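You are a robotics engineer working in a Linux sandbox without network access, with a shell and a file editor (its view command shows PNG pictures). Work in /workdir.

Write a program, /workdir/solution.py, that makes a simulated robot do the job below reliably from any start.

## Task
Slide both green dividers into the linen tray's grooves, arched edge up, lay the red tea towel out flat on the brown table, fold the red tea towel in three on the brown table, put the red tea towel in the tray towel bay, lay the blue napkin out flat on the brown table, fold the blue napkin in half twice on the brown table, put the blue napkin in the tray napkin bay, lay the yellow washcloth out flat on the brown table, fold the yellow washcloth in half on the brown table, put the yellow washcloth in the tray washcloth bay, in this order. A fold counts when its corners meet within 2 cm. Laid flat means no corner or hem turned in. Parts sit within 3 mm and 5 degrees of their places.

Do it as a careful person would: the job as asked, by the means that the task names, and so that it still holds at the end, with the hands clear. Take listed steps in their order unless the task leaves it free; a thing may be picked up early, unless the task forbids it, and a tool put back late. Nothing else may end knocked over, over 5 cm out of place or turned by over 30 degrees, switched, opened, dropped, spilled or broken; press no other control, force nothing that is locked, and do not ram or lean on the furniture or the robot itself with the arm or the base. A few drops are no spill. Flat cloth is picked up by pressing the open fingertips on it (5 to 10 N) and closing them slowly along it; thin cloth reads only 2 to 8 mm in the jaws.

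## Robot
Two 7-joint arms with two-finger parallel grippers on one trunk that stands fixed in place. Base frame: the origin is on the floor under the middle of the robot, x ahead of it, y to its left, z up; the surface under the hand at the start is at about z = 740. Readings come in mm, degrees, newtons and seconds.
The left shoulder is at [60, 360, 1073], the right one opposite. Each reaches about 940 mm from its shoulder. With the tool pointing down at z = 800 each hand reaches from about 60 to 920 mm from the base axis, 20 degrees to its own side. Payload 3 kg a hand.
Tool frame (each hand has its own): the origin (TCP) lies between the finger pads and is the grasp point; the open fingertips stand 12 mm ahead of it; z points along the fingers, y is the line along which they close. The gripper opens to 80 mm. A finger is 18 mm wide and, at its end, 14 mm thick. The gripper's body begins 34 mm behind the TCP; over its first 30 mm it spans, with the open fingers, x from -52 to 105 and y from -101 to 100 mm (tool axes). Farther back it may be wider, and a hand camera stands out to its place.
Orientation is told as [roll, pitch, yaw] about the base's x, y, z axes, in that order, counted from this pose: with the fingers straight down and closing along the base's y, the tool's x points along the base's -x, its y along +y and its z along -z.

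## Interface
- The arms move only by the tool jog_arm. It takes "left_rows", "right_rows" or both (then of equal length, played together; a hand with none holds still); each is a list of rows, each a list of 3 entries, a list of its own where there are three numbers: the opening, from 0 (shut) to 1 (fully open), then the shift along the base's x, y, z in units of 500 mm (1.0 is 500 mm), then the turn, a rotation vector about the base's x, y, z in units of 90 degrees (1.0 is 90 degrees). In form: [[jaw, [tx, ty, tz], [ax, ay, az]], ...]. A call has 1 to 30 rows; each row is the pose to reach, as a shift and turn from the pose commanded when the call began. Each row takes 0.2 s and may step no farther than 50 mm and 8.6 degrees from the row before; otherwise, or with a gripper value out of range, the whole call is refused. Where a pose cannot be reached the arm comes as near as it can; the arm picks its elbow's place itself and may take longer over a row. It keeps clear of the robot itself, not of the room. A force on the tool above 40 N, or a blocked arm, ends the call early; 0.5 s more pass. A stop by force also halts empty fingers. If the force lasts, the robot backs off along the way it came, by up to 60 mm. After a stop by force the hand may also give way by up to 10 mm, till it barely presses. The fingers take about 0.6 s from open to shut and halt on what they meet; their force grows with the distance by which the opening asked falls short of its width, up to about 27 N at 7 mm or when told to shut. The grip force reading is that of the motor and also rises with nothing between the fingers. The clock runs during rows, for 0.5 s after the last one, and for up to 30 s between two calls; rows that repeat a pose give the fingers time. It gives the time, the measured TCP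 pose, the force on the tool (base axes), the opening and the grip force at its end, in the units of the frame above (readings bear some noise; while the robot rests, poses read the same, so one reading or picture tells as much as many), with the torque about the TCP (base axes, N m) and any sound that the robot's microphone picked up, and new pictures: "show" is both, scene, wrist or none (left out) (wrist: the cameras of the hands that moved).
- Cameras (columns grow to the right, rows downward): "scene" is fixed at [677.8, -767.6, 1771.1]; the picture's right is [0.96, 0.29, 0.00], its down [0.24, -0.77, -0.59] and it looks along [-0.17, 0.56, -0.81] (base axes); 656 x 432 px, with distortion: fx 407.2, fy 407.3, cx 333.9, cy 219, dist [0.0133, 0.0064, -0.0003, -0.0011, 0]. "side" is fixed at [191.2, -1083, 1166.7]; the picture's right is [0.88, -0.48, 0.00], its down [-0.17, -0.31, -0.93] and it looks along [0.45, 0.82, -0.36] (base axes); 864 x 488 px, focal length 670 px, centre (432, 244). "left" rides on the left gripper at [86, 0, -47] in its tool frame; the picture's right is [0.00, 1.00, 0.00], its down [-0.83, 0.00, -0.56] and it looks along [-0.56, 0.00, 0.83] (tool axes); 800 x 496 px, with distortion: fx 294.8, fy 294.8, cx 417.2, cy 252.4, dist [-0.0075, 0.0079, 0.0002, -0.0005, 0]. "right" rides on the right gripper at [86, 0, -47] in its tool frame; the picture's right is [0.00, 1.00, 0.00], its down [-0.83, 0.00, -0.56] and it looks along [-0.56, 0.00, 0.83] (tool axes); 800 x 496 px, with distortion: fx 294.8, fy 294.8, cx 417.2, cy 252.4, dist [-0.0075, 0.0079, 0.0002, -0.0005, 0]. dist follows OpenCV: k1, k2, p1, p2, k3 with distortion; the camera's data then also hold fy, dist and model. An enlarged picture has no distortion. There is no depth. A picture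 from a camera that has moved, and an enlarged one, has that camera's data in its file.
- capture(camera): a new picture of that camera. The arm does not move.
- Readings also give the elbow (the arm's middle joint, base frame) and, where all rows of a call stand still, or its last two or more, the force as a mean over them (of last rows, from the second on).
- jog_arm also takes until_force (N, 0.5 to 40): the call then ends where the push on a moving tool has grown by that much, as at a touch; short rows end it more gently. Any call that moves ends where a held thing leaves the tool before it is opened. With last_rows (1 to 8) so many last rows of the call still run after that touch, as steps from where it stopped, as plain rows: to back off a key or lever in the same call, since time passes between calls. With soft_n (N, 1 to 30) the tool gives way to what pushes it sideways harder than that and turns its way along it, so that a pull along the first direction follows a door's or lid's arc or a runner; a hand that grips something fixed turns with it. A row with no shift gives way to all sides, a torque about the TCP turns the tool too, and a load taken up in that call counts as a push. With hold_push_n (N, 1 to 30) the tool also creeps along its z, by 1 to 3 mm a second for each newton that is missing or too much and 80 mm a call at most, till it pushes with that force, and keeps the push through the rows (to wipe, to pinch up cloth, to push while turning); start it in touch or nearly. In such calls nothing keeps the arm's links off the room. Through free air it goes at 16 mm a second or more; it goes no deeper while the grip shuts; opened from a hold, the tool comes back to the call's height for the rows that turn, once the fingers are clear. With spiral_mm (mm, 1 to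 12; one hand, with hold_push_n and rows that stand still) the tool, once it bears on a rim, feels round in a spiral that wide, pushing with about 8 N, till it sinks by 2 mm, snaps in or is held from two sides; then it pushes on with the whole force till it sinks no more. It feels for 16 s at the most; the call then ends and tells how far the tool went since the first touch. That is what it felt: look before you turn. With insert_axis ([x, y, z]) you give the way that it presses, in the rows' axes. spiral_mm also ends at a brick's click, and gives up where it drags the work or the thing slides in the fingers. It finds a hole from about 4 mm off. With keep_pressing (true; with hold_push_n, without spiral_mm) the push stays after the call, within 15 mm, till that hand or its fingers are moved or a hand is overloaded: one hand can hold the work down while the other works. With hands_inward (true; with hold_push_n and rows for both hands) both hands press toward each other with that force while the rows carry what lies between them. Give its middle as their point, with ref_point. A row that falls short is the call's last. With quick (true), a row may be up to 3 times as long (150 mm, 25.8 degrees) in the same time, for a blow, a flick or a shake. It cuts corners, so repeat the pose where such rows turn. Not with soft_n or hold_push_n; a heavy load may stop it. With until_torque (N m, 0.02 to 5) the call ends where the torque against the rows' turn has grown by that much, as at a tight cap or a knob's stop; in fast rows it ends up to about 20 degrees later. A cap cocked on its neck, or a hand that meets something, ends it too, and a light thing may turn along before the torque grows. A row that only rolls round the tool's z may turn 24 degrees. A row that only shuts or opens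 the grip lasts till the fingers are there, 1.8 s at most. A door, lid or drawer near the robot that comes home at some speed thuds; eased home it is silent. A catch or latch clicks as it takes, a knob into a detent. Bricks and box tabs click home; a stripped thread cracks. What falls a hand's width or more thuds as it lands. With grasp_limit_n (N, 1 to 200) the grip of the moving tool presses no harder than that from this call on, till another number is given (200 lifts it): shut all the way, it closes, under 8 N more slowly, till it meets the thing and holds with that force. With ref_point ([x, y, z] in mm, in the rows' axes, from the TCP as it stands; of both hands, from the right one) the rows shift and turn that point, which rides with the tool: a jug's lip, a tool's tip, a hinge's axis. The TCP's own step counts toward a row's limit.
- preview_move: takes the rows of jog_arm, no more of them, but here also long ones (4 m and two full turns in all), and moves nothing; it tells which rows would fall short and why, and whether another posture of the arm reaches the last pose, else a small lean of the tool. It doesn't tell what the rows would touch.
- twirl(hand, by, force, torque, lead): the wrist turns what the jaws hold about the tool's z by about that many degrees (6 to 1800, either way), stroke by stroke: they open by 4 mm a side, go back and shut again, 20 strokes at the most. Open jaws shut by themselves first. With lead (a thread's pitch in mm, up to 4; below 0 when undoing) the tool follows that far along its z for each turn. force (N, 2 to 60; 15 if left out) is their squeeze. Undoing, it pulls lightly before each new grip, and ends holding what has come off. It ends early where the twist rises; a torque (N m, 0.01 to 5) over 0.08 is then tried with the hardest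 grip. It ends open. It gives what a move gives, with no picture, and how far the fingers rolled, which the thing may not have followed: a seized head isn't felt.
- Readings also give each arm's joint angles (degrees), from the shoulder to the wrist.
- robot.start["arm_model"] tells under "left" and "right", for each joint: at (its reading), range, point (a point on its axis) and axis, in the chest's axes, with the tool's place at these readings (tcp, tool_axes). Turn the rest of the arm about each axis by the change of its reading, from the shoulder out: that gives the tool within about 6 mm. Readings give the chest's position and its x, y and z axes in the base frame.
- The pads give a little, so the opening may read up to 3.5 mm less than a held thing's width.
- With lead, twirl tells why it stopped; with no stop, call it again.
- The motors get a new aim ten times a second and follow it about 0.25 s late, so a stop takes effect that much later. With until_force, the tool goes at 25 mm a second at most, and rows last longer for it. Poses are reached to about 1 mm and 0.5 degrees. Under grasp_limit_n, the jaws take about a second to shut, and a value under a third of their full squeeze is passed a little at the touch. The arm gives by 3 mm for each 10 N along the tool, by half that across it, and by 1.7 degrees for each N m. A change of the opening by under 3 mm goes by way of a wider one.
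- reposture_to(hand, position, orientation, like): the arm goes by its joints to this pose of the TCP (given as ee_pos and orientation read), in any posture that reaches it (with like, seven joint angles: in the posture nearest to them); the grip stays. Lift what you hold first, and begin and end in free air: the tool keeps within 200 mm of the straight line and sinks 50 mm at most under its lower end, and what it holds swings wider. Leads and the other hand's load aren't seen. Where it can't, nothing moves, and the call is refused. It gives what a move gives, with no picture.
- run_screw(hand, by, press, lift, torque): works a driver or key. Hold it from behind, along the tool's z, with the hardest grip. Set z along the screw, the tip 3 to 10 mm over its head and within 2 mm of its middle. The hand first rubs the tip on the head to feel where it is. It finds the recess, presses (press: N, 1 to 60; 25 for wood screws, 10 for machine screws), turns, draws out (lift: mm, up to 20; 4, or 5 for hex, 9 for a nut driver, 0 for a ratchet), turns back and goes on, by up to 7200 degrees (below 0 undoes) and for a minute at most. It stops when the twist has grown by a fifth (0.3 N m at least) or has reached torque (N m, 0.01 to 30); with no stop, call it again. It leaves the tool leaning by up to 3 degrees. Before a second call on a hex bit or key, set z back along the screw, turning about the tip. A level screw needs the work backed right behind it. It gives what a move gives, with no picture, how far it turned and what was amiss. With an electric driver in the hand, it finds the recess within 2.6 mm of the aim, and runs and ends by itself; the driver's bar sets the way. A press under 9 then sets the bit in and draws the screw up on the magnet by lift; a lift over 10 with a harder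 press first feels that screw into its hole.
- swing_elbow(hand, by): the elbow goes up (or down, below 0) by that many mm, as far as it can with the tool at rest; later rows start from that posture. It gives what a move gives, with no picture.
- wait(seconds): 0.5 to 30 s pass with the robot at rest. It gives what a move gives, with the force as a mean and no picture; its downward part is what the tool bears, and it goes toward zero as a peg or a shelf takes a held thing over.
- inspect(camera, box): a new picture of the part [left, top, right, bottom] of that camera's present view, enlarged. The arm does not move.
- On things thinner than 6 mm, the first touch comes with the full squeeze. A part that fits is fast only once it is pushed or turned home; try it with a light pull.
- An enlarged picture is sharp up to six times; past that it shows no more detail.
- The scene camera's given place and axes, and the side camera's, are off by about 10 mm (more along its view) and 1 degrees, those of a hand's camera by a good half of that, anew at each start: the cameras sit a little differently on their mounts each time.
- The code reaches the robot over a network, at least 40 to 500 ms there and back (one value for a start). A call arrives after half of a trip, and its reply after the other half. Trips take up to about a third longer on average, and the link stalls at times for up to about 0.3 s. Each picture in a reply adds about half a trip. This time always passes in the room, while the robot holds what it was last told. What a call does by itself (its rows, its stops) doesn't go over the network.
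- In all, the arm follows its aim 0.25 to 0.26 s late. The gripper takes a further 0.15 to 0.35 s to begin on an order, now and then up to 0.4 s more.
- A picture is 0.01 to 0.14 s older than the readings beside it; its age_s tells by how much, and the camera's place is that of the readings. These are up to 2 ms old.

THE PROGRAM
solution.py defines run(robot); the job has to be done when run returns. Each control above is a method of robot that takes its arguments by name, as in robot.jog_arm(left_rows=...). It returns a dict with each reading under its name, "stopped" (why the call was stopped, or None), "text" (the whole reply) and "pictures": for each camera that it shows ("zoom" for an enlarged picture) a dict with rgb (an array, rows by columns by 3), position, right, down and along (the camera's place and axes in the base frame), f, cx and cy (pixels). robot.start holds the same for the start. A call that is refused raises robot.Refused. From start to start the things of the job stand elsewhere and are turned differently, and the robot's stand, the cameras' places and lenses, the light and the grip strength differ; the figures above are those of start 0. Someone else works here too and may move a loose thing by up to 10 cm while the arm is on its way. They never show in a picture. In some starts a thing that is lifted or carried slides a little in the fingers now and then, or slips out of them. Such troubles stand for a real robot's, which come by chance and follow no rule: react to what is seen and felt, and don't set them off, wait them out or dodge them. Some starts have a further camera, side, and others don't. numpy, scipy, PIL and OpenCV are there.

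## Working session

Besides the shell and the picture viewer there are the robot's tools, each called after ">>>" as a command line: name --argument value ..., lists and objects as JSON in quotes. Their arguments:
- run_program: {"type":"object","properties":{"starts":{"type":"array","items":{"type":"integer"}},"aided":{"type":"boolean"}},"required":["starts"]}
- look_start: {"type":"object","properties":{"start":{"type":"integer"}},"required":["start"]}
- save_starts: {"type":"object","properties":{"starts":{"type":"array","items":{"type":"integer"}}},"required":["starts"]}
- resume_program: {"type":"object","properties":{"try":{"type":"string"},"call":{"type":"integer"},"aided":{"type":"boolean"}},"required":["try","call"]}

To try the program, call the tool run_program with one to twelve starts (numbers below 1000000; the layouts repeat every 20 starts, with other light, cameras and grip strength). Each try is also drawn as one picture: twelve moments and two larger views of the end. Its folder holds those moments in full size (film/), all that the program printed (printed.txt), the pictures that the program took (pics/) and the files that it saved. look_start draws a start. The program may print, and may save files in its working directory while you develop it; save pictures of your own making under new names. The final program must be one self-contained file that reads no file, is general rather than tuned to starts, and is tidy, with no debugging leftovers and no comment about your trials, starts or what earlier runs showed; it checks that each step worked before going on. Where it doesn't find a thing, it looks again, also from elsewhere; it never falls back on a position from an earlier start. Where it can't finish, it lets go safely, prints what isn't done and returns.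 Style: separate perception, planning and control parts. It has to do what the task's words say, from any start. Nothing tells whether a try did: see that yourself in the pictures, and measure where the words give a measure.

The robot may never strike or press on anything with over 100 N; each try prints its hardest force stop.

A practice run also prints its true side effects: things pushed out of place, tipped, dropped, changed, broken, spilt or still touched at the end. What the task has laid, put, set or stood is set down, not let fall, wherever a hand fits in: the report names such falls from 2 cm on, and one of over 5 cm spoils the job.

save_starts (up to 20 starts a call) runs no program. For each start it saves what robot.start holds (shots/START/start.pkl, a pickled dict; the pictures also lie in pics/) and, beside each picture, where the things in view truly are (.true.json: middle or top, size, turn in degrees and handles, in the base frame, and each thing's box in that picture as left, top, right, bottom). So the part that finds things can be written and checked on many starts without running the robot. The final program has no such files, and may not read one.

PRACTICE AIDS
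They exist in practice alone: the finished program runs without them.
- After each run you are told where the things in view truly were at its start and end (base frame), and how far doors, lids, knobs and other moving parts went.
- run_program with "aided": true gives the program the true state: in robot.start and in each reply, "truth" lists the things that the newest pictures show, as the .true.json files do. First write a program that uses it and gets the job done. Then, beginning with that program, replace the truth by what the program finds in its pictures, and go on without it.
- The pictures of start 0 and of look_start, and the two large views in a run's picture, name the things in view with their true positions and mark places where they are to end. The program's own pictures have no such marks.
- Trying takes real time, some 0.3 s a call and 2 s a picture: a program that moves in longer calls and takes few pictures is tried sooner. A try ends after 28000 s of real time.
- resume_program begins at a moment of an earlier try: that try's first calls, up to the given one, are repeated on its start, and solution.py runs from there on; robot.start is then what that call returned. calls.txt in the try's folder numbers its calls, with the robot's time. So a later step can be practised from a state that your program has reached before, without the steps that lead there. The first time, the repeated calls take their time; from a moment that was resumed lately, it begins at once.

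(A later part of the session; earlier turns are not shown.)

```bash
cd /workdir && cat dev/per1.py && cat dev/e4.py
```

```text
from scipy.optimize import least_squares
from scipy import ndimage as ndi
class View:
    def __init__(s,pic,mount=None,fingers=True):
        s.rgb=pic['rgb']
        A=np.column_stack([pic['right'],pic['down'],pic['along']]); u,_,vt=np.linalg.svd(A); s.A=u@vt
        s.c=np.array(pic['position'],float)
        if mount is not None:
            s.c=s.c+s.A@mount[:3]; s.A=s.A@Rot.from_rotvec(mount[3:]).as_matrix()
        s.K=np.array([[pic['f'],0,pic['cx']],[0,pic.get('fy',pic['f']),pic['cy']],[0,0,1]],float)
        s.dist=np.array(pic.get('dist',np.zeros(5)),float)
    def project(s,P):
        q=(np.asarray(P,float)-s.c)@s.A
        z=np.maximum(q[...,2],1e-3)
        x,y=q[...,0]/z,q[...,1]/z; r2=np.minimum(x*x+y*y,10); k1,k2,p1,p2,k3=s.dist
        g=1+r2*(k1+r2*(k2+r2*k3))
        uv=np.stack([(x*g+2*p1*x*y+p2*(r2+2*x*x))*s.K[0,0]+s.K[0,2],(y*g+p1*(r2+2*y*y)+2*p2*x*y)*s.K[1,1]+s.K[1,2]],-1)
        return np.where((r2<3.5)[...,None],uv,-1e4)
    def norm(s,uv):
        n=cv2.undistortPoints(np.asarray(uv,float).reshape(-1,1,2),s.K,s.dist).reshape(-1,2)
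        return np.column_stack([n,np.ones(len(n))])
class Plan:
    def __init__(s,v,centre,half,z,res=1.0):
        s.o=np.array(centre[:2],float)-half; s.res=res; n=(2*np.ones(2)*half/res).astype(int)
        X,Y=np.meshgrid(s.o[0]+res*np.arange(n[0]),s.o[1]+res*np.arange(n[1]),indexing='ij')
        uv=v.project(np.stack([X,Y,np.full_like(X,z)],-1)).astype(np.float32); h,w=v.rgb.shape[:2]
        ok=(uv[...,0]>1)&(uv[...,0]<w-2)&(uv[...,1]>1)&(uv[...,1]<h-2)
        a=np.abs(uv[...,0]-v.K[0,2])/v.K[0,0]; d=(uv[...,1]-v.K[1,2])/v.K[1,1]
        s.ok=ok&~((d>0.25)&(a>0.3))&(d<0.7); s.X,s.Y=X,Y
        s.rgb=cv2.remap(v.rgb,uv[...,0],uv[...,1],cv2.INTER_CUBIC)
    def xy(s,cr): return s.o+s.res*np.asarray(cr,float)[...,::-1]
    def px(s,xy): return ((np.asarray(xy,float)-s.o)/s.res)[...,::-1]
def calibrate(pics,T,z):
    vs=[View(p) for p in pics]; sift=cv2.SIFT_create(1500,contrastThreshold=0.008); F=[]
    for v in vs:
        pl=Plan(v,T,420,z)
        kp,de=sift.detectAndCompute(cv2.cvtColor(pl.rgb,cv2.COLOR_RGB2GRAY),cv2.erode(pl.ok.astype(np.uint8),np.ones((15,15))))
        W=pl.xy([k.pt for k in kp]); F.append((W,de,v.norm(v.project(np.column_stack([W,np.full(len(W),z)])))))
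    M=[]
    for i in range(len(vs)):
        for j in range(i):
            D=np.linalg.norm(F[i][0][:,None]-F[j][0][None],axis=2)<45
            for m in cv2.BFMatcher().knnMatch(F[i][1],F[j][1],k=2,mask=D.astype(np.uint8)):
                if len(m)==2 and m[0].distance<0.7*m[1].distance and m[0].distance<260:
                    M.append((i,j,*F[i][2][m[0].queryIdx],*F[j][2][m[0].trainIdx]))
    M=np.array(M); I=M[:,0].astype(int); J=M[:,1].astype(int)
    A=np.array([v.A for v in vs]); C=np.array([v.c for v in vs])
    def gaps(m):
        R=Rot.from_rotvec(m[3:]).as_matrix(); c=C+A@m[:3]
        a=np.einsum('nij,nj->ni',A[I]@R,M[:,2:5]); b=np.einsum('nij,nj->ni',A[J]@R,M[:,5:8])
        nn=np.cross(a,b); nn/=np.linalg.norm(nn,axis=1)[:,None]
        return np.einsum('ni,ni->n',c[I]-c[J],nn)
    m=np.zeros(6); S=np.array([5,5,10,.01,.01,.01])
    for fs in (4,1.5,0.5):
        m=least_squares(lambda m:np.r_[gaps(m),0.5*m/S],m,loss='cauchy',f_scale=fs,x_scale=S).x
    return m
def disk(r): return cv2.getStructuringElement(cv2.MORPH_ELLIPSE,(2*r+1,2*r+1))
def morph(m,op,r): return cv2.morphologyEx(m.astype(np.uint8),op,disk(r))>0
def tones(pl,area):
    x=np.log(cv2.GaussianBlur(pl.rgb.astype(np.float32),(0,0),0.8)+4); t=x[area&pl.ok][::7]
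    rg,gb=t[:,0]-t[:,1],t[:,1]-t[:,2]
    ref=np.median(t[(rg>0.08)&(rg<0.5)&(gb>0.08)&(gb<0.55)&(abs(rg-gb)<0.2)&(t[:,1]<5)],axis=0)
    y=x-ref
    return y[...,0]-y[...,1],y[...,1]-y[...,2],y.mean(-1)
def cloth_mask(pl,colour,area):
    u,v,l=tones(pl,area); area=area&pl.ok
    seeds={'red':(u-v>0.42)&(u>0.25)&(l>-0.7),'blue':(u+v<-1.1)&(v<-0.45)&(l>-1),'yellow':(v-u>0.55)&(u>-0.42)&(l>-0.3)}
    seeds={k:morph(m&area,cv2.MORPH_OPEN,2) for k,m in seeds.items()}
    loose={'red':((u-v>0.24)&(l>-0.55))|((l>0.5)&(v-u<0.15)&(u+v>-0.75)),'blue':(u+v<-0.8)&(v<-0.35),
           'yellow':((v-u>0.3)&(u>-0.45)&(l>-0.1))|((v-u>0.6)&(u>-0.3)&(l>-0.9))|((l>0.75)&(u<0)&(u+v>-0.75))}[colour]
    seed=seeds[colour]
    if not seed.any(): return None
    near=ndi.distance_transform_edt(~seed)
    for k,m in seeds.items():
        if k!=colour and m.any(): loose&=near<ndi.distance_transform_edt(~m)+3
    m=loose&area&(near<{'red':24,'blue':10,'yellow':150}[colour])
    m=morph(ndi.binary_fill_holes(morph(m,cv2.MORPH_CLOSE,2)),cv2.MORPH_OPEN,1)
    lab,n=ndi.label(m)
    if n==0: return None
    m=lab==1+np.argmax(ndi.sum(seed,lab,range(1,n+1)))
    return m if m.sum()>3000 else None
def cross(a,b): return a[...,0]*b[...,1]-a[...,1]*b[...,0]
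class Outline:
    def __init__(s,pl,m):
        s.pl,s.mask=pl,m; s.area=m.sum()*pl.res**2
        c=max(cv2.findContours(m.astype(np.uint8),cv2.RETR_EXTERNAL,cv2.CHAIN_APPROX_NONE)[0],key=len)[:,0]
        c=ndi.gaussian_filter1d(pl.xy(c),1.5,axis=0,mode='wrap')
        if cross(c,np.roll(c,-1,0)).sum()<0: c=c[::-1]
        c=np.vstack([c,c[:1]]); d=np.r_[0,np.cumsum(np.linalg.norm(np.diff(c,axis=0),axis=1))]; t=np.arange(0,d[-1],1.0)
        s.pts=np.column_stack([np.interp(t,d,c[:,0]),np.interp(t,d,c[:,1])]); s.centre=V(pl.X[m].mean(),pl.Y[m].mean())
        s.corners=s.find()
    def arc(s,i,j): return s.pts[np.arange(i,j)%len(s.pts)]
    def find(s):
        p=s.pts; a=p-np.roll(p,16,0); b=np.roll(p,-16,0)-p
        turn=np.degrees(np.arctan2(cross(a,b),(a*b).sum(1))); out=[]
        for i in np.nonzero((turn>32)&(turn>=ndi.maximum_filter1d(turn,31,mode='wrap')))[0]:
            L=[]; bend=0
            for q in (s.arc(i-36,i-4)[::-1],s.arc(i+5,i+37)):
                m=q.mean(0); _,sv,vt=np.linalg.svd(q-m); d=vt[0]*np.sign(vt[0]@(q[-1]-q[0])); L.append((m,d)); bend=max(bend,sv[1]/np.sqrt(len(q)))
            (m0,d0),(m1,d1)=L; ang=np.degrees(np.arccos(np.clip(d0@d1,-1,1)))
            k=cross(d0,d1); tip=m0+d0*cross(m1-m0,d1)/k if abs(k)>0.2 else p[i]
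            blunt=np.linalg.norm(s.arc(i-8,i+9)-tip,axis=1).min()
            score=np.exp(-0.5*((ang-89)/11)**2-0.5*(max(blunt-1.5,0)/2.0)**2-0.5*(max(bend-0.35,0)/0.7)**2)
            out.append(dict(i=i,p=tip if blunt<4 else p[i],d=(d0,d1),inward=unit(d0+d1) if ang<150 else unit(V(-a[i,1]-b[i,1],a[i,0]+b[i,0])),angle=ang,blunt=blunt,bend=bend,score=score))
        return out
    def draw(s,name,marks=()):
        im=s.pl.rgb[:,:,::-1].copy(); im[~s.pl.ok]//=3
        cv2.polylines(im,[np.round(s.pl.px(s.pts)).astype(np.int32)],True,(0,255,0),1)
        for c in s.corners:
            q=np.round(s.pl.px(c['p'])).astype(int); cv2.circle(im,tuple(q),3,(255,255,0),1)
            cv2.putText(im,f"{c['angle']:.0f}/{c['score']:.2f}",tuple(np.round(s.pl.px(c['p']-c['inward']*18)).astype(int)-[30,-4]),0,0.45,(255,255,255),1)
        for p in marks: cv2.circle(im,tuple(np.round(s.pl.px(p)).astype(int)),7,(255,0,255),2)
        q=np.round(s.pl.px(s.centre)).astype(int)+300; im=np.pad(im,((300,300),(300,300),(0,0)))
        cv2.imwrite(name,im[q[1]-250:q[1]+250,q[0]-280:q[0]+280])
def aim(target, height, yaw, pitch):
    R=tool(yaw,pitch); d=R@V(-0.5592,0,0.829)
    cam=np.array(target)-d*height/-d[2]
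    return cam-R@V(86,0,-47),R
SIZE={'red':(400,260),'blue':(280,280),'yellow':(240,240)}
SH={'left':V(60,360),'right':V(60,-360)}
HOME={'left':V(380,430,1080),'right':V(380,-430,1080)}
OTHER={'left':'right','right':'left'}
def heading(d): return math.degrees(math.atan2(d[1],d[0]))
def reach(h,p,z=752): return math.sqrt(700**2-(z+207-1073)**2)+88-np.linalg.norm(p[:2]-SH[h])
def yaw_for(h,p,yaw,both=True):
    mid=heading(p[:2]-SH[h])+(-45 if h=='left' else 45); per=180 if both else 360
    return (yaw-mid+per/2)%per-per/2+mid
class X(Bot):
    def setup(s):
        s.shot('scene','s'); s.off=np.array(s.T['brown table']['top'][:2])-V(655,-60); P={'left':[],'right':[]}
        TL=V(540,250,740); TR=V(600,-430,740)
        for (h,yaw,pitch) in [(330,-45,30),(330,-35,0),(330,35,0),(330,45,30),(450,0,30)]:
            pl,Rl=aim(TL,h,-yaw,pitch); pr,Rr=aim(TR,h,yaw,pitch)
            r=s.move({'left':[(pl,Rl,1)],'right':[(pr,Rr,1)]},hold=2,show='wrist',tag='cal')
            for k in P: P[k].append(r['pictures'][k])
        s.mount={'left':calibrate(P['left'],TL,745),'right':calibrate(P['right'],TR,745)}; log(s.mount)
        s.first=View(P['left'][-1],s.mount['left'])
    def area(s,pl): return (pl.X>285+s.off[0])&(pl.X<990+s.off[0])&(pl.Y>-315+s.off[1])&(pl.Y<620+s.off[1])
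    def outline(s,v,colour,c):
        pl=Plan(v,c,400,ZT+4); a=s.area(pl)
        if colour=='yellow': a&=pl.X>308+s.off[0]
        m=cloth_mask(pl,colour,a); return None if m is None else Outline(pl,m)
    def look(s,colour,c):
        h='left' if c[1]>-60 else 'right'; o=OTHER[h]
        R=tool(0,24); cam=V(min(c[0],620)+30,min(c[1],430),ZT+480)
        s.move({h:[(cam-R@V(86,0,-47),R,1)],o:[(HOME[o],tool(),1)]},hold=2,tag='look')
        p=s.call('inspect',camera=h,box=[137,15,697,362])['pictures']['zoom']
        pickle.dump((p,s.mount[h],c,s.off,colour),open(f'p{s.n:03d}.pkl','wb'))
        return s.outline(View(p,s.mount[h]),colour,c)
    def grab(s,T,opening=40):
        s.move({h:[(V(*T[h][0],ZT+130),T[h][1],opening/80)] if h in T else [(HOME[h],tool(),1)] for h in SH},tag='over')
        s.pinch(T,opening=opening)
        return {h:s.last[h+'_gripper_width']>0.6 for h in T}
    def release(s,hs):
        s.move({h:[(None,None,0.55)] for h in hs},tag='open')
        s.move({h:[(s.aim[h][0]+V(0,0,20),None,None),(s.aim[h][0]+V(0,0,110),None,1)] for h in hs},tag='up')
    def pick1(s,c,inset=13):
        p=c['p']+c['inward']*inset; h=max(SH,key=lambda h:reach(h,p))
        ok=s.grab({h:(p,tool(yaw_for(h,p,heading(c['inward']))))})[h]
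        if not ok: s.release([h])
        return h if ok else None
    def park(s,colour,spot):
        o=s.look(colour,s.outline(s.first,colour,V(600,250)).centre)
        for c in sorted(o.corners,key=lambda c:-c['score']-reach('left',c['p'])/2000):
            if reach('left',c['p'])<20: continue
            h=s.pick1(c,20)
            if h: break
        L=math.hypot(*SIZE[colour])*0.95; p=s.aim[h][0]
        s.move({h:[(V(p[0]-40,p[1],ZT+L),tool(yaw_for(h,p,0)),None),(V(spot[0],spot[1]-40,ZT+L),None,None),(V(*spot,ZT+60),None,None)]},tag='park')
        s.release([h])
    def trail(s,colour,c):
        h=s.pick1(c)
        if not h: return None
        L=math.hypot(*SIZE[colour]); sg=1 if h=='left' else -1; mid=V(480,70)+s.off; d=V(0,sg)
        a=mid-d*(L/2+50); e=mid+d*L/2; p=s.aim[h][0]
        if reach(h,a,ZT+L)<0: a=a+d*-reach(h,a,ZT+L)*1.2; e=a+d*(L+50)
        R=tool(yaw_for(h,mid,90))
        s.move({h:[(V(*p[:2],ZT+L*0.55),None,None),(V(*a,ZT+L+25),R,None)]},hold=3,tag='lift')
        s.zoom('side','hang',V(*a,ZT+L/2),330)
        s.move({h:[(V(*(a+d*70),ZT+L-35),None,None),(V(*(e-d*20),ZT+40),None,None),(V(*e,ZT+TIP+8),None,None)]},step=36,tag='trail')
        s.release([h]); return e,mid
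    def curtain(s,colour,p,q,drop,span):
        if p[1]<q[1]: p,q=q,p
        u=unit(p-q); yaw=heading(u)
        T={'left':(p,tool(yaw-180)),'right':(q,tool(yaw))}
        ok=s.grab(T)
        if not all(ok.values()): s.release(list(SH)); return None
        D=np.linalg.norm(p-q); x0=350+s.off[0]; y0=100+s.off[1]
        def both(x,z,D): return {'left':(V(x,y0+D/2,ZT+z),tool(-90),None),'right':(V(x,y0-D/2,ZT+z),tool(90),None)}
        def path(*w): return {h:[k[h] for k in w] for h in SH}
        up={h:(V(*T[h][0]+(u*-8 if h=='left' else u*8),ZT+drop*0.6),None,None) for h in SH}
        s.move(path(up,both(x0,drop+40,D-16)),hold=1,tag='lift2')
        r=s.move(path(both(x0,drop+40,span+10)),step=5,until_force=3,tag='stretch')
        D=s.pos('left')[1]-s.pos('right')[1]; log('   span',D)
        s.zoom('side','curtain',V(x0,y0,ZT+drop/2),330)
        s.move(path(both(x0,drop+20,D-3),both(x0+60,drop-20,D-3),both(x0+drop+20,35,D-3),both(x0+drop+40,TIP+6,D-3)),step=36,tag='lay2')
        ends=[s.pos(h)[:2] for h in SH]
        s.release(list(SH)); return ends,V(x0+drop/2+40,y0)
def run(robot):
    s=X(robot); key=round(robot.start['left_ee_pos'][0]*10)%3; colour=['red','blue','yellow'][key]; log(colour)
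    s.setup(); a,b=SIZE[colour]; diag=math.hypot(a,b)
    if colour!='red': s.park('red',V(440,490)+s.off)
    if colour=='red': s.park('blue',V(740,490)+s.off)
    if colour!='yellow': s.park('yellow',V(740 if colour=='red' else 480,490)+s.off)
    o=s.outline(s.first,colour,V(600,250)); where=o.centre; held=None; trails=0
    for it in range(5):
        o=s.look(colour,where); where=o.centre; C=[c for c in o.corners if max(reach(h,c['p']) for h in SH)>0]
        rect=cv2.minAreaRect(o.pts.astype(np.float32)); log('IT',it,'area %.2f'%(o.area/a/b),np.round(rect[1]),'fill %.2f'%(o.area/np.prod(rect[1])))
        best=(0,None)
        for i,c in enumerate(C):
            for e in C[:i]:
                D=np.linalg.norm(c['p']-e['p']); u=unit(e['p']-c['p'])
                al=max(d@u for d in c['d'])*max(-d@u for d in e['d'])
                for L,drop in ((a,b),(b,a)):
                    sc=(c['score']+0.15)*(e['score']+0.15)*math.exp(-0.5*((D/L-0.98)/0.06)**2)*max(al,0)**4
                    if sc>best[0]: best=(sc,c,e,L,drop)
        far=max(C,key=lambda c:np.linalg.norm(c['p']-held)) if held is not None else None
        name=f'o{it}.jpg'
        if best[0]>0.15:
            _,c,e,L,drop=best; u=unit(e['p']-c['p']); n=V(-u[1],u[0]); n*=np.sign(n@(o.centre-c['p']))
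            p,q=c['p']+u*13+n*12,e['p']-u*13+n*12; o.draw(name,[p,q]); log('  pair',best[0],L)
            r=s.curtain(colour,p,q,drop,L-26); held=None
        elif far is not None and np.linalg.norm(far['p']-held)>0.8*diag:
            near=min(C,key=lambda c:np.linalg.norm(c['p']-held))
            p=near['p']+near['inward']*15; q=far['p']+far['inward']*15
            if a==b:
                q=far['p']+far['d'][0]*60; q=o.pts[np.argmin(np.linalg.norm(o.pts-q,axis=1))]; q=q+unit(p-q)*14
            o.draw(name,[p,q]); log('  diag')
            r=s.curtain(colour,p,q,b*0.85,diag-25); held=None
        else:
            c=max(C,key=lambda c:c['score']+(np.linalg.norm(c['p']-held)/diag*2 if held is not None else 0)); o.draw(name,[c['p']]); log('  trail')
            r=s.trail(colour,c); held=r[0] if r else held
        if r: where=r[1]
    o=s.look(colour,where); o.draw('o5.jpg'); s.corners({'red':RED,'blue':BLUE,'yellow':YEL}[colour])
```

```bash
cd /workdir && ls -la src pics | head -30; ls runs/005_start0 | head -50; sed -n 1,200p runs/005_start0/log.txt | cut -c1-220 | head -80
```

```text
pics:
total 8
drwxr-xr-x 2 agent agent 4096 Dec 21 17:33 .
drwxr-xr-x 9 agent agent 4096 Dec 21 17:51 ..

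src:
total 8
drwxr-xr-x 2 agent agent 4096 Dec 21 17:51 .
drwxr-xr-x 9 agent agent 4096 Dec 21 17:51 ..
calls.txt
film
film.png
log.txt
o0.jpg
o1.jpg
o2.jpg
o3.jpg
o4.jpg
o5.jpg
p008.pkl
p016.pkl
p026.pkl
p037.pkl
p047.pkl
p054.pkl
p064.pkl
pics
printed.txt
s001_s.jpg
s021_hang.jpg
s032_curtain.jpg
s042_hang.jpg
s059_hang.jpg
solution.py
yellow
[2] cal t=2.6  l:[561.0, 269.3, 987.0] [-0.1, 29.9, 45.0] F[-0.3, -0.62, -0.29] w79.8 r:[620.9, -451.9, 984.4] [0.4, 30.1, -44.7] F[0.37, -0.3, 0.01] w80.0
[3] cal t=4.6  l:[428.0, 170.2, 1020.4] [-0.2, -0.2, 35.3] F[-0.91, -0.51, 0.23] w79.8 r:[489.0, -353.7, 1022.6] [0.0, -0.1, -34.9] F[-0.38, 0.4, 0.35] w80.0
[4] cal t=7.6  l:[426.3, 327.6, 1022.7] [0.0, 0.1, -35.0] F[0.39, 0.11, -0.3] w79.8 r:[487.4, -511.4, 1021.6] [0.2, 0.0, 34.9] F[0.18, -0.23, 0.18] w80.0
[5] cal t=9.6  l:[559.2, 233.1, 984.9] [0.2, 29.9, -44.9] F[0.55, 0.07, 0.38] w79.8 r:[618.8, -410.3, 986.3] [-0.2, 30.1, 44.8] F[0.58, 0.14, 0.14] w80.0
[6] cal t=11.9  l:[559.9, 250.6, 1105.7] [0.2, 29.8, 0.2] F[0.05, -0.16, 0.19] w79.8 r:[621.2, -429.2, 1108.4] [-0.2, 30.1, 0.1] F[-0.16, 0.11, 0.77] w80.0
{'left': array([-1.13249601e+00,  2.78564839e+00,  1.93721115e+00, -3.51596818e-03,
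       -2.42537654e-04,  9.09496098e-03]), 'right': array([-1.2270288 , -2.33082812, -2.20028839,  0.00473157, -0.00512913,
        0.00709173])}
[7] look t=20.2  l:[533.7, 339.5, 1141.8] [0.2, 24.0, 0.0] F[-0.15, 0.03, -0.07] w79.8 r:[380.1, -426.2, 1083.6] [-0.1, -0.2, 0.0] F[-1.01, -0.19, 0.02] w80.0
[9] over t=22.9  l:[390.9, 291.0, 867.9] [-0.2, 0.1, -9.5] F[0.2, -0.2, -0.4] w40.0 r:[380.3, -426.2, 1084.3] [-0.1, -0.1, 0.0] F[0.4, -0.4, -0.1] w80.0
[10] above t=24.5  l:[392.4, 291.2, 763.2] [-0.2, 0.1, -9.5] F[-0.7, 0.0, -0.9] w40.0
[11] pinch t=28.8  l:[392.4, 291.3, 753.6] [-0.1, -0.4, -9.3] F[-0.74, 0.05, 5.62] w2.5
[12] park t=34.0  l:[441.4, 489.5, 797.8] [0.1, 0.2, -0.3] F[0.4, -0.7, 0.8] w2.5
[13] open t=35.7  l:[441.5, 489.0, 797.3] [0.1, 0.3, -0.3] F[-0.11, 0.2, 0.13] w44.4
[14] up t=37.4  l:[440.6, 491.1, 909.0] [0.1, 0.3, -0.4] F[0.4, 0.4, -0.6] w80.1
[15] look t=41.0  l:[697.6, 170.4, 1127.9] [-0.2, 23.4, -0.3] F[-0.3, 0.5, -0.2] w80.1 r:[380.5, -425.9, 1084.5] [-0.1, -0.1, 0.0] F[0.5, 0.0, 0.7] w80.0 left hand out of reach, approached as far as the arm canrow 11 (ro
IT 0 area 0.48 [159. 230.] fill 0.75
  trail
[17] over t=44.2  l:[685.6, 219.1, 874.0] [0.3, -0.1, -68.2] F[0.4, 0.5, 0.4] w40.1 r:[380.4, -426.4, 1084.3] [-0.1, -0.1, 0.0] F[-0.8, -0.3, -0.1] w80.0
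[18] above t=45.9  l:[684.0, 219.9, 759.6] [0.2, -0.1, -68.1] F[0.2, 0.0, 0.1] w40.1
[19] pinch t=52.1  l:[684.0, 219.1, 752.2] [0.1, -0.1, -68.0] F[-1.2, -0.06, 6.26] w4.2
[20] lift t=56.1  l:[477.8, -152.6, 1100.1] [0.1, -0.1, -89.7] F[-0.47, -0.45, 0.15] w4.1
[22] trail t=60.2  l:[480.3, 240.7, 757.0] [0.0, 0.1, -90.0] F[0.1, 0.2, -1.3] w4.1
[23] open t=61.4  l:[480.4, 240.5, 757.2] [0.0, 0.2, -90.0] F[0.05, 0.24, -0.04] w44.1
[24] up t=62.7  l:[481.5, 240.9, 865.9] [0.0, 0.2, -90.0] F[-0.3, -0.2, -1.1] w80.1
[25] look t=66.1  l:[569.9, 71.3, 1137.9] [0.1, 24.0, 0.0] F[-0.4, -0.28, 0.4] w80.1 r:[380.2, -426.7, 1084.3] [-0.1, -0.1, 0.0] F[-0.22, 0.08, 0.14] w80.0
IT 1 area 0.59 [127. 374.] fill 0.71
  diag
[27] over t=69.9  l:[486.2, 245.1, 865.5] [0.3, 0.2, -86.0] F[-0.3, -0.3, 0.4] w39.7 r:[506.6, -65.7, 868.5] [0.2, -0.1, 94.1] F[-0.5, 0.1, -0.3] w40.0
[28] above t=71.5  l:[486.3, 242.3, 757.1] [0.0, 0.2, -85.9] F[0.0, -0.2, -0.8] w39.7 r:[505.5, -64.8, 762.4] [0.0, -0.1, 94.1] F[0.0, 0.1, 0.5] w40.0
[29] pinch t=74.8 stopped in row 8 (left hand): the force on the tool passed its limit a l:[485.4, 242.5, 752.4] [-0.1, 0.1, -85.8] F[-0.59, 0.52, 5.82] w13.7 r:[507.2, -64.6, 756.9] [-0.7, -0.2, 94.1] F[0.61, -0.31, 5.0
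[30] lift2 t=78.0  l:[351.5, 246.7, 981.5] [0.0, -0.1, -89.9] F[-0.3, -0.1, -0.4] w4.8 r:[351.7, -48.3, 982.9] [0.2, -0.1, 89.8] F[0.0, 0.2, -0.9] w4.7
[31] stretch t=80.1  l:[351.4, 261.8, 983.2] [0.0, -0.1, -89.9] F[0.1, -0.4, 0.1] w4.8 r:[351.2, -62.0, 983.4] [0.2, -0.1, 89.8] F[-0.6, 0.4, 0.6] w4.7
   span 323.8
[33] lay2 t=83.4  l:[596.3, 262.6, 758.1] [-0.1, -0.1, -89.9] F[-0.2, -0.3, 0.1] w4.9 r:[594.2, -62.0, 757.9] [0.2, -0.2, 89.8] F[-1.9, 0.7, 5.6] w4.7
[34] open t=85.7  l:[595.9, 262.6, 758.2] [0.0, -0.1, -89.9] F[0.04, 0.0, -0.03] w43.7 r:[594.6, -62.1, 759.5] [0.3, -0.1, 89.8] F[0.04, 0.17, 0.84] w44.4
[35] up t=87.4  l:[595.1, 262.4, 870.9] [0.0, -0.1, -89.9] F[0.0, 0.0, -0.5] w79.6 r:[592.2, -61.0, 866.0] [0.3, -0.1, 89.8] F[0.1, -0.2, 0.0] w80.0
[36] look t=90.8  l:[582.0, 99.1, 1141.8] [0.1, 23.9, -0.2] F[0.05, -0.06, 0.72] w79.6 r:[378.3, -429.3, 1077.5] [0.4, 0.0, 0.1] F[-0.99, -0.85, 0.37] w80.0
IT 2 area 0.64 [369. 162.] fill 0.61
  trail
[38] over t=93.7  l:[380.5, 428.9, 1076.8] [-0.2, -0.1, -0.2] F[-0.3, 0.1, 0.7] w79.6 r:[549.4, -97.3, 866.6] [0.5, 0.2, 75.2] F[-0.2, 0.5, 0.6] w40.1
[39] above t=95.3  r:[547.2, -97.0, 758.5] [0.3, -0.1, 75.2] F[-0.7, 0.2, 0.2] w40.1
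[40] pinch t=105.3  r:[548.4, -96.1, 755.0] [0.1, -0.3, 75.4] F[-0.22, -0.84, 6.76] w7.1
[41] lift t=109.2  r:[479.4, 269.9, 1099.1] [0.0, 0.2, 90.1] F[-0.06, -0.11, 0.43] w2.6
[43] trail t=113.3  r:[479.9, -123.2, 759.3] [-0.1, 0.0, 90.0] F[0.8, -0.4, 5.4] w2.6
[44] open t=115.0  r:[479.6, -123.7, 757.8] [0.1, 0.4, 89.9] F[-0.07, 0.39, 1.46] w43.7
[45] up t=116.7  r:[479.7, -122.8, 871.3] [0.1, 0.4, 89.9] F[0.2, -0.4, -0.3] w79.7
[46] look t=120.0  l:[572.3, 73.0, 1143.9] [-0.1, 23.8, -0.1] F[0.05, -0.4, 0.44] w79.6 r:[375.4, -428.5, 1074.3] [-0.1, 0.4, -0.1] F[-0.44, -0.76, 0.14] w79.7
IT 3 area 0.76 [269. 263.] fill 0.62
  diag
[48] over t=123.8  l:[569.0, 144.3, 871.3] [0.3, 0.0, -109.5] F[-0.5, -0.2, 0.0] w40.0 r:[480.1, -117.2, 865.0] [0.1, 0.6, 70.9] F[-0.6, 0.0, 1.0] w39.9
[49] above t=125.4  l:[567.9, 142.4, 762.5] [0.2, 0.0, -109.2] F[-0.4, -0.3, 2.0] w40.0 r:[479.2, -115.8, 758.1] [0.0, 0.4, 70.7] F[0.2, 0.1, 0.1] w39.9
[50] pinch t=135.5  l:[568.6, 142.4, 760.2] [0.0, -0.2, -109.3] F[-1.29, 0.49, 6.67] w0.2 r:[479.4, -115.2, 755.5] [0.0, -0.1, 70.6] F[-0.7, -0.17, 6.85] w7.0
[51] open t=137.8  l:[568.8, 142.2, 762.2] [-0.2, -0.2, -109.3] F[0.33, -0.14, 1.99] w44.2 r:[479.6, -115.4, 757.1] [0.0, 0.1, 70.7] F[0.43, -0.1, 1.27] w44.0
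[52] up t=139.6  l:[567.6, 141.9, 866.7] [0.2, 0.1, -109.3] F[1.1, 0.5, 0.4] w80.1 r:[477.6, -115.3, 862.1] [0.0, 0.1, 70.7] F[0.5, 0.1, 0.6] w80.1
[53] look t=143.4  l:[550.9, 55.0, 1141.1] [0.0, 24.1, 0.0] F[-0.03, -0.15, 0.0] w80.1 r:[381.8, -430.2, 1079.8] [0.2, 0.6, 0.2] F[-0.16, -0.64, -0.02] w80.1
IT 4 area 0.79 [278. 256.] fill 0.64
  trail
[55] over t=148.8  l:[344.4, 58.8, 866.4] [0.0, 0.3, -178.4] F[-0.2, 0.7, 0.5] w40.1 r:[381.7, -430.2, 1079.8] [0.2, 0.6, 0.2] F[-0.2, 0.0, 0.3] w80.1
[56] above t=150.4  l:[347.7, 56.7, 758.2] [0.0, 0.3, -178.2] F[0.4, -0.4, 0.6] w40.1
[57] pinch t=154.5  l:[348.1, 56.2, 755.2] [0.3, 0.4, -178.3] F[-0.38, -0.05, 6.38] w3.3
[58] lift t=158.7  l:[475.6, -150.4, 1101.9] [-0.4, -0.3, -89.6] F[0.29, -0.37, -0.15] w2.2
[60] trail t=162.7  l:[477.4, 241.3, 756.3] [-0.2, -0.6, -89.8] F[-1.2, -0.7, 5.7] w2.2
[61] open t=164.9  l:[477.3, 242.0, 757.3] [-0.1, -0.8, -90.0] F[-0.54, -0.06, 2.18] w43.7
[62] up t=166.1  l:[479.4, 239.7, 868.1] [-0.2, -0.3, -90.0] F[0.4, -0.2, -0.9] w79.9
[63] look t=169.6  l:[569.1, 70.0, 1138.4] [-0.1, 23.9, 0.2] F[-0.24, -0.02, 0.71] w79.9 r:[381.7, -430.4, 1079.7] [0.2, 0.6, 0.2] F[0.28, -0.01, -0.23] w80.1
    T  yel [[363, 87, 749], [547, -68, 757], [588, -51, 743], [502, 244, 757]] top 785.0 sides [240, 46, 307, 209] diag [264, 315]
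```

View /workdir/start0/pics/000_scene.png

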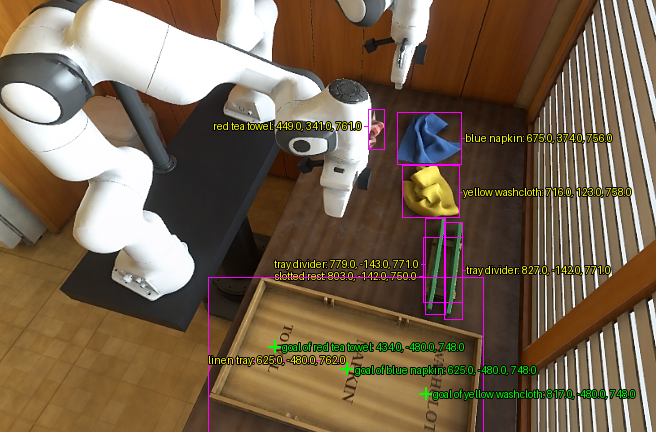

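View /workdir/start0/pics/000_side.png

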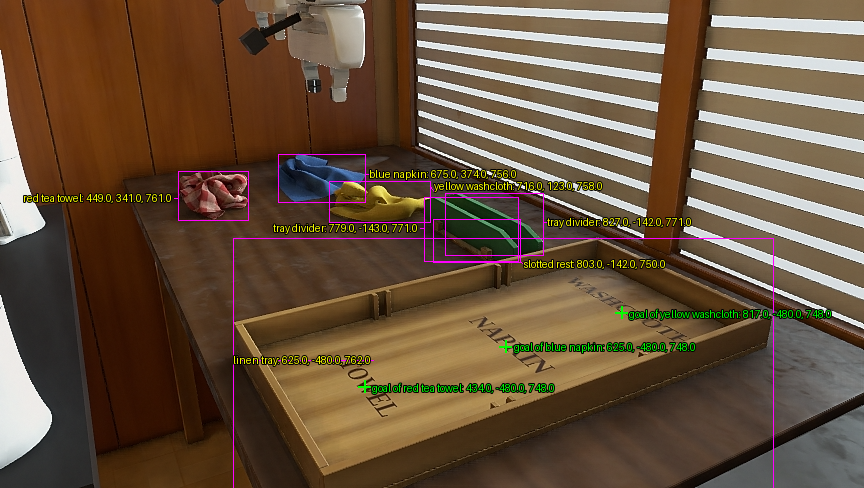

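```bash
cd /workdir && for d in runs/005_*; do echo "== $d $(head -1 $d/log.txt)"; grep -E "^IT|^  (pair|diag|trail)|T  " $d/log.txt | cut -c1-150 | tr '\n' '|' ; echo; done; cat runs/005_start0/calls.txt | head -20 | cut -c1-200
```

```text
== runs/005_start0 yellow
IT 0 area 0.48 [159. 230.] fill 0.75|  trail|IT 1 area 0.59 [127. 374.] fill 0.71|  diag|IT 2 area 0.64 [369. 162.] fill 0.61|  trail|IT 3 area 0.76 [269. 263.] fill 0.62|  diag|IT 4 area 0.79 [278. 256.] fill 0.64|  trail|    T  yel [[363, 87, 749], [547, -68, 757], [588, -51, 743], [502, 244, 757]] top 785.0 sides [240, 46, 307, 209] diag [264, 315]|
== runs/005_start10 red
IT 0 area 0.20 [231. 143.] fill 0.64|  trail|IT 1 area 0.23 [216. 162.] fill 0.69|  trail|IT 2 area 0.23 [217. 160.] fill 0.68|  trail|IT 3 area 0.41 [153. 407.] fill 0.69|  diag|IT 4 area 0.55 [476. 225.] fill 0.53|  pair 0.15313757764149555 260|    T  red [[359, 318, 741], [523, -2, 752], [557, -2, 742], [448, 305, 758]] top 792.0 sides [359, 35, 326, 91] diag [376, 316]|
== runs/005_start11 red
IT 0 area 0.20 [229. 146.] fill 0.64|  trail|IT 1 area 0.22 [234. 146.] fill 0.68|  trail|IT 2 area 0.29 [196. 215.] fill 0.72|  trail|IT 3 area 0.30 [195. 223.] fill 0.73|  trail|IT 4 area 0.31 [193. 226.] fill 0.74|  trail|    T  red [[415, 17, 742], [475, -37, 741], [510, 377, 741], [486, 395, 746]] top 783.0 sides [80, 415, 30, 384] diag [372, 432]|
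== runs/005_start15 red
IT 0 area 0.21 [229. 145.] fill 0.64|  trail|IT 1 area 0.36 [242. 199.] fill 0.78|  trail|IT 2 area 0.38 [249. 198.] fill 0.80|  trail|IT 3 area 0.38 [243. 204.] fill 0.80|  trail|IT 4 area 0.38 [243. 204.] fill 0.79|  trail|    T  red [[373, 182, 755], [505, 64, 741], [611, 190, 754], [517, 363, 749]] top 766.0 sides [177, 165, 196, 231] diag [238, 299]|
== runs/005_start16 blue
IT 0 area 0.41 [235. 201.] fill 0.68|  trail|IT 1 area 0.37 [349. 156.] fill 0.54|  diag|IT 2 area 0.49 [295. 219.] fill 0.59|  trail|IT 3 area 0.53 [145. 377.] fill 0.76|  diag|IT 4 area 0.51 [355. 203.] fill 0.56|  trail|    T  blu [[401, 69, 757], [588, 38, 752], [506, 238, 741], [473, 285, 743]] top 787.0 sides [189, 216, 57, 228] diag [199, 272]|
== runs/005_start17 yellow
IT 0 area 0.48 [160. 227.] fill 0.75|  trail|IT 1 area 0.70 [165. 372.] fill 0.66|  diag|IT 2 area 0.52 [202. 253.] fill 0.58|  trail|IT 3 area 0.84 [257. 256.] fill 0.73|  pair 0.6584480986701632 240|IT 4 area 1.16 [272. 255.] fill 0.96|  pair 0.9659635055856788 240|    T  yel [[400, 229, 747], [396, -28, 743], [650, -27, 747], [651, 226, 743]] top 755.0 sides [257, 254, 253, 251] diag [357, 359]|
== runs/005_start19 blue
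IT 0 area 0.42 [234. 205.] fill 0.68|  trail|IT 1 area 0.34 [138. 344.] fill 0.57|  diag|IT 2 area 0.34 [135. 339.] fill 0.59|  trail|IT 3 area 0.52 [181. 364.] fill 0.62|  diag|IT 4 area 0.54 [202. 372.] fill 0.56|  trail|    T  blu [[489, 71, 750], [680, -30, 757], [640, 286, 751], [595, 325, 750]] top 786.0 sides [216, 318, 59, 275] diag [262, 365]|
== runs/005_start2 yellow
IT 0 area 0.47 [159. 228.] fill 0.75|  trail|IT 1 area 0.43 [154. 206.] fill 0.78|  trail|IT 2 area 0.44 [157. 206.] fill 0.78|  trail|IT 3 area 0.72 [336. 195.] fill 0.63|  diag|IT 4 area 0.84 [276. 247.] fill 0.71|  pair 0.8994564702833903 240|    T  yel [[381, -22, 747], [634, -28, 744], [654, 224, 747], [395, 234, 743]] top 758.0 sides [253, 252, 259, 256] diag [367, 354]|
== runs/005_start5 blue
IT 0 area 0.41 [233. 205.] fill 0.68|  trail|IT 1 area 0.38 [120. 361.] fill 0.69|  diag|IT 2 area 0.33 [296. 159.] fill 0.55|  pair 0.2597808923067869 280|IT 3 area 0.70 [196. 296.] fill 0.95|  pair 0.52484570599901 280|IT 4 area 1.06 [297. 291.] fill 0.97|  pair 0.9778678132420924 280|    T  blu [[403, 245, 749], [404, -45, 741], [682, -48, 741], [683, 245, 747]] top 755.0 sides [290, 278, 293, 280] diag [404, 402]|
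== runs/005_start6 blue
IT 0 area 0.42 [240. 204.] fill 0.67|  trail|IT 1 area 0.33 [344. 126.] fill 0.59|  diag|IT 2 area 0.67 [287. 271.] fill 0.67|  trail|IT 3 area 0.69 [287. 273.] fill 0.69|  trail|IT 4 area 0.51 [181. 378.] fill 0.59|  diag|    T  blu [[415, 1, 742], [535, -100, 742], [486, 267, 744], [479, 277, 741]] top 773.0 sides [156, 370, 12, 283] diag [275, 381]|
== runs/005_start7 red
IT 0 area 0.21 [231. 146.] fill 0.64|  trail|IT 1 area 0.22 [203. 181.] fill 0.63|  trail|IT 2 area 0.23 [231. 152.] fill 0.67|  trail|IT 3 area 0.30 [192. 233.] fill 0.69|  trail|IT 4 area 0.49 [160. 456.] fill 0.70|  diag|    T  red [[424, 204, 741], [431, 15, 741], [617, -145, 744], [629, 347, 752]] top 770.0 sides [189, 245, 492, 250] diag [398, 386]|
== runs/005_start9 yellow
IT 0 area 0.48 [161. 228.] fill 0.75|  trail|IT 1 area 0.63 [142. 371.] fill 0.69|  diag|IT 2 area 0.69 [247. 276.] fill 0.58|  pair 0.3588632002972653 240|IT 3 area 1.18 [263. 266.] fill 0.97|  pair 0.2862704034897123 240|IT 4 area 1.12 [266. 252.] fill 0.97|  pair 0.434905366495694 240|    T  yel [[393, -21, 743], [621, -30, 743], [646, 221, 743], [395, 237, 743]] top 771.0 sides [228, 252, 251, 258] diag [350, 349]|
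1 0.1 s capture
2 2.6 s jog_arm
3 4.6 s jog_arm
4 7.6 s jog_arm
5 9.6 s jog_arm
6 11.9 s jog_arm
7 20.2 s jog_arm
8 20.4 s inspect
9 22.9 s jog_arm
10 24.5 s jog_arm
11 28.8 s jog_arm
12 34.0 s jog_arm
13 35.7 s jog_arm
14 37.4 s jog_arm
15 41.0 s jog_arm
16 41.1 s inspect
17 44.2 s jog_arm
18 45.9 s jog_arm
19 52.1 s jog_arm
20 56.1 s jog_arm
```

```bash
cd /workdir && cat dev/sheet.py; python3 dev/sheet.py v/a.png 6 320 $(for d in runs/005_*; do echo $d/o5.jpg; done)
```

```text
import sys,glob,cv2,numpy as np,os
# sheet.py out cols width patterns...
out,cols,w=sys.argv[1],int(sys.argv[2]),int(sys.argv[3]); fs=[f for p in sys.argv[4:] for f in sorted(glob.glob(p))]
ims=[]
for f in fs:
    im=cv2.imread(f); im=cv2.resize(im,(w,int(im.shape[0]*w/im.shape[1])),interpolation=cv2.INTER_AREA)
    lab=os.path.basename(os.path.dirname(f)).split('start')[-1]+' '+os.path.basename(f)[:-4]
    cv2.putText(im,lab,(3,14),0,0.45,(0,0,0),3); cv2.putText(im,lab,(3,14),0,0.45,(255,255,255),1); ims.append(im)
H=max(i.shape[0] for i in ims); ims=[np.pad(i,((0,H-i.shape[0]),(0,0),(0,0))) for i in ims]
while len(ims)%cols: ims.append(ims[0]*0)
cv2.imwrite(out,np.vstack([np.hstack(ims[i:i+cols]) for i in range(0,len(ims),cols)])); print(len(fs))
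12
```

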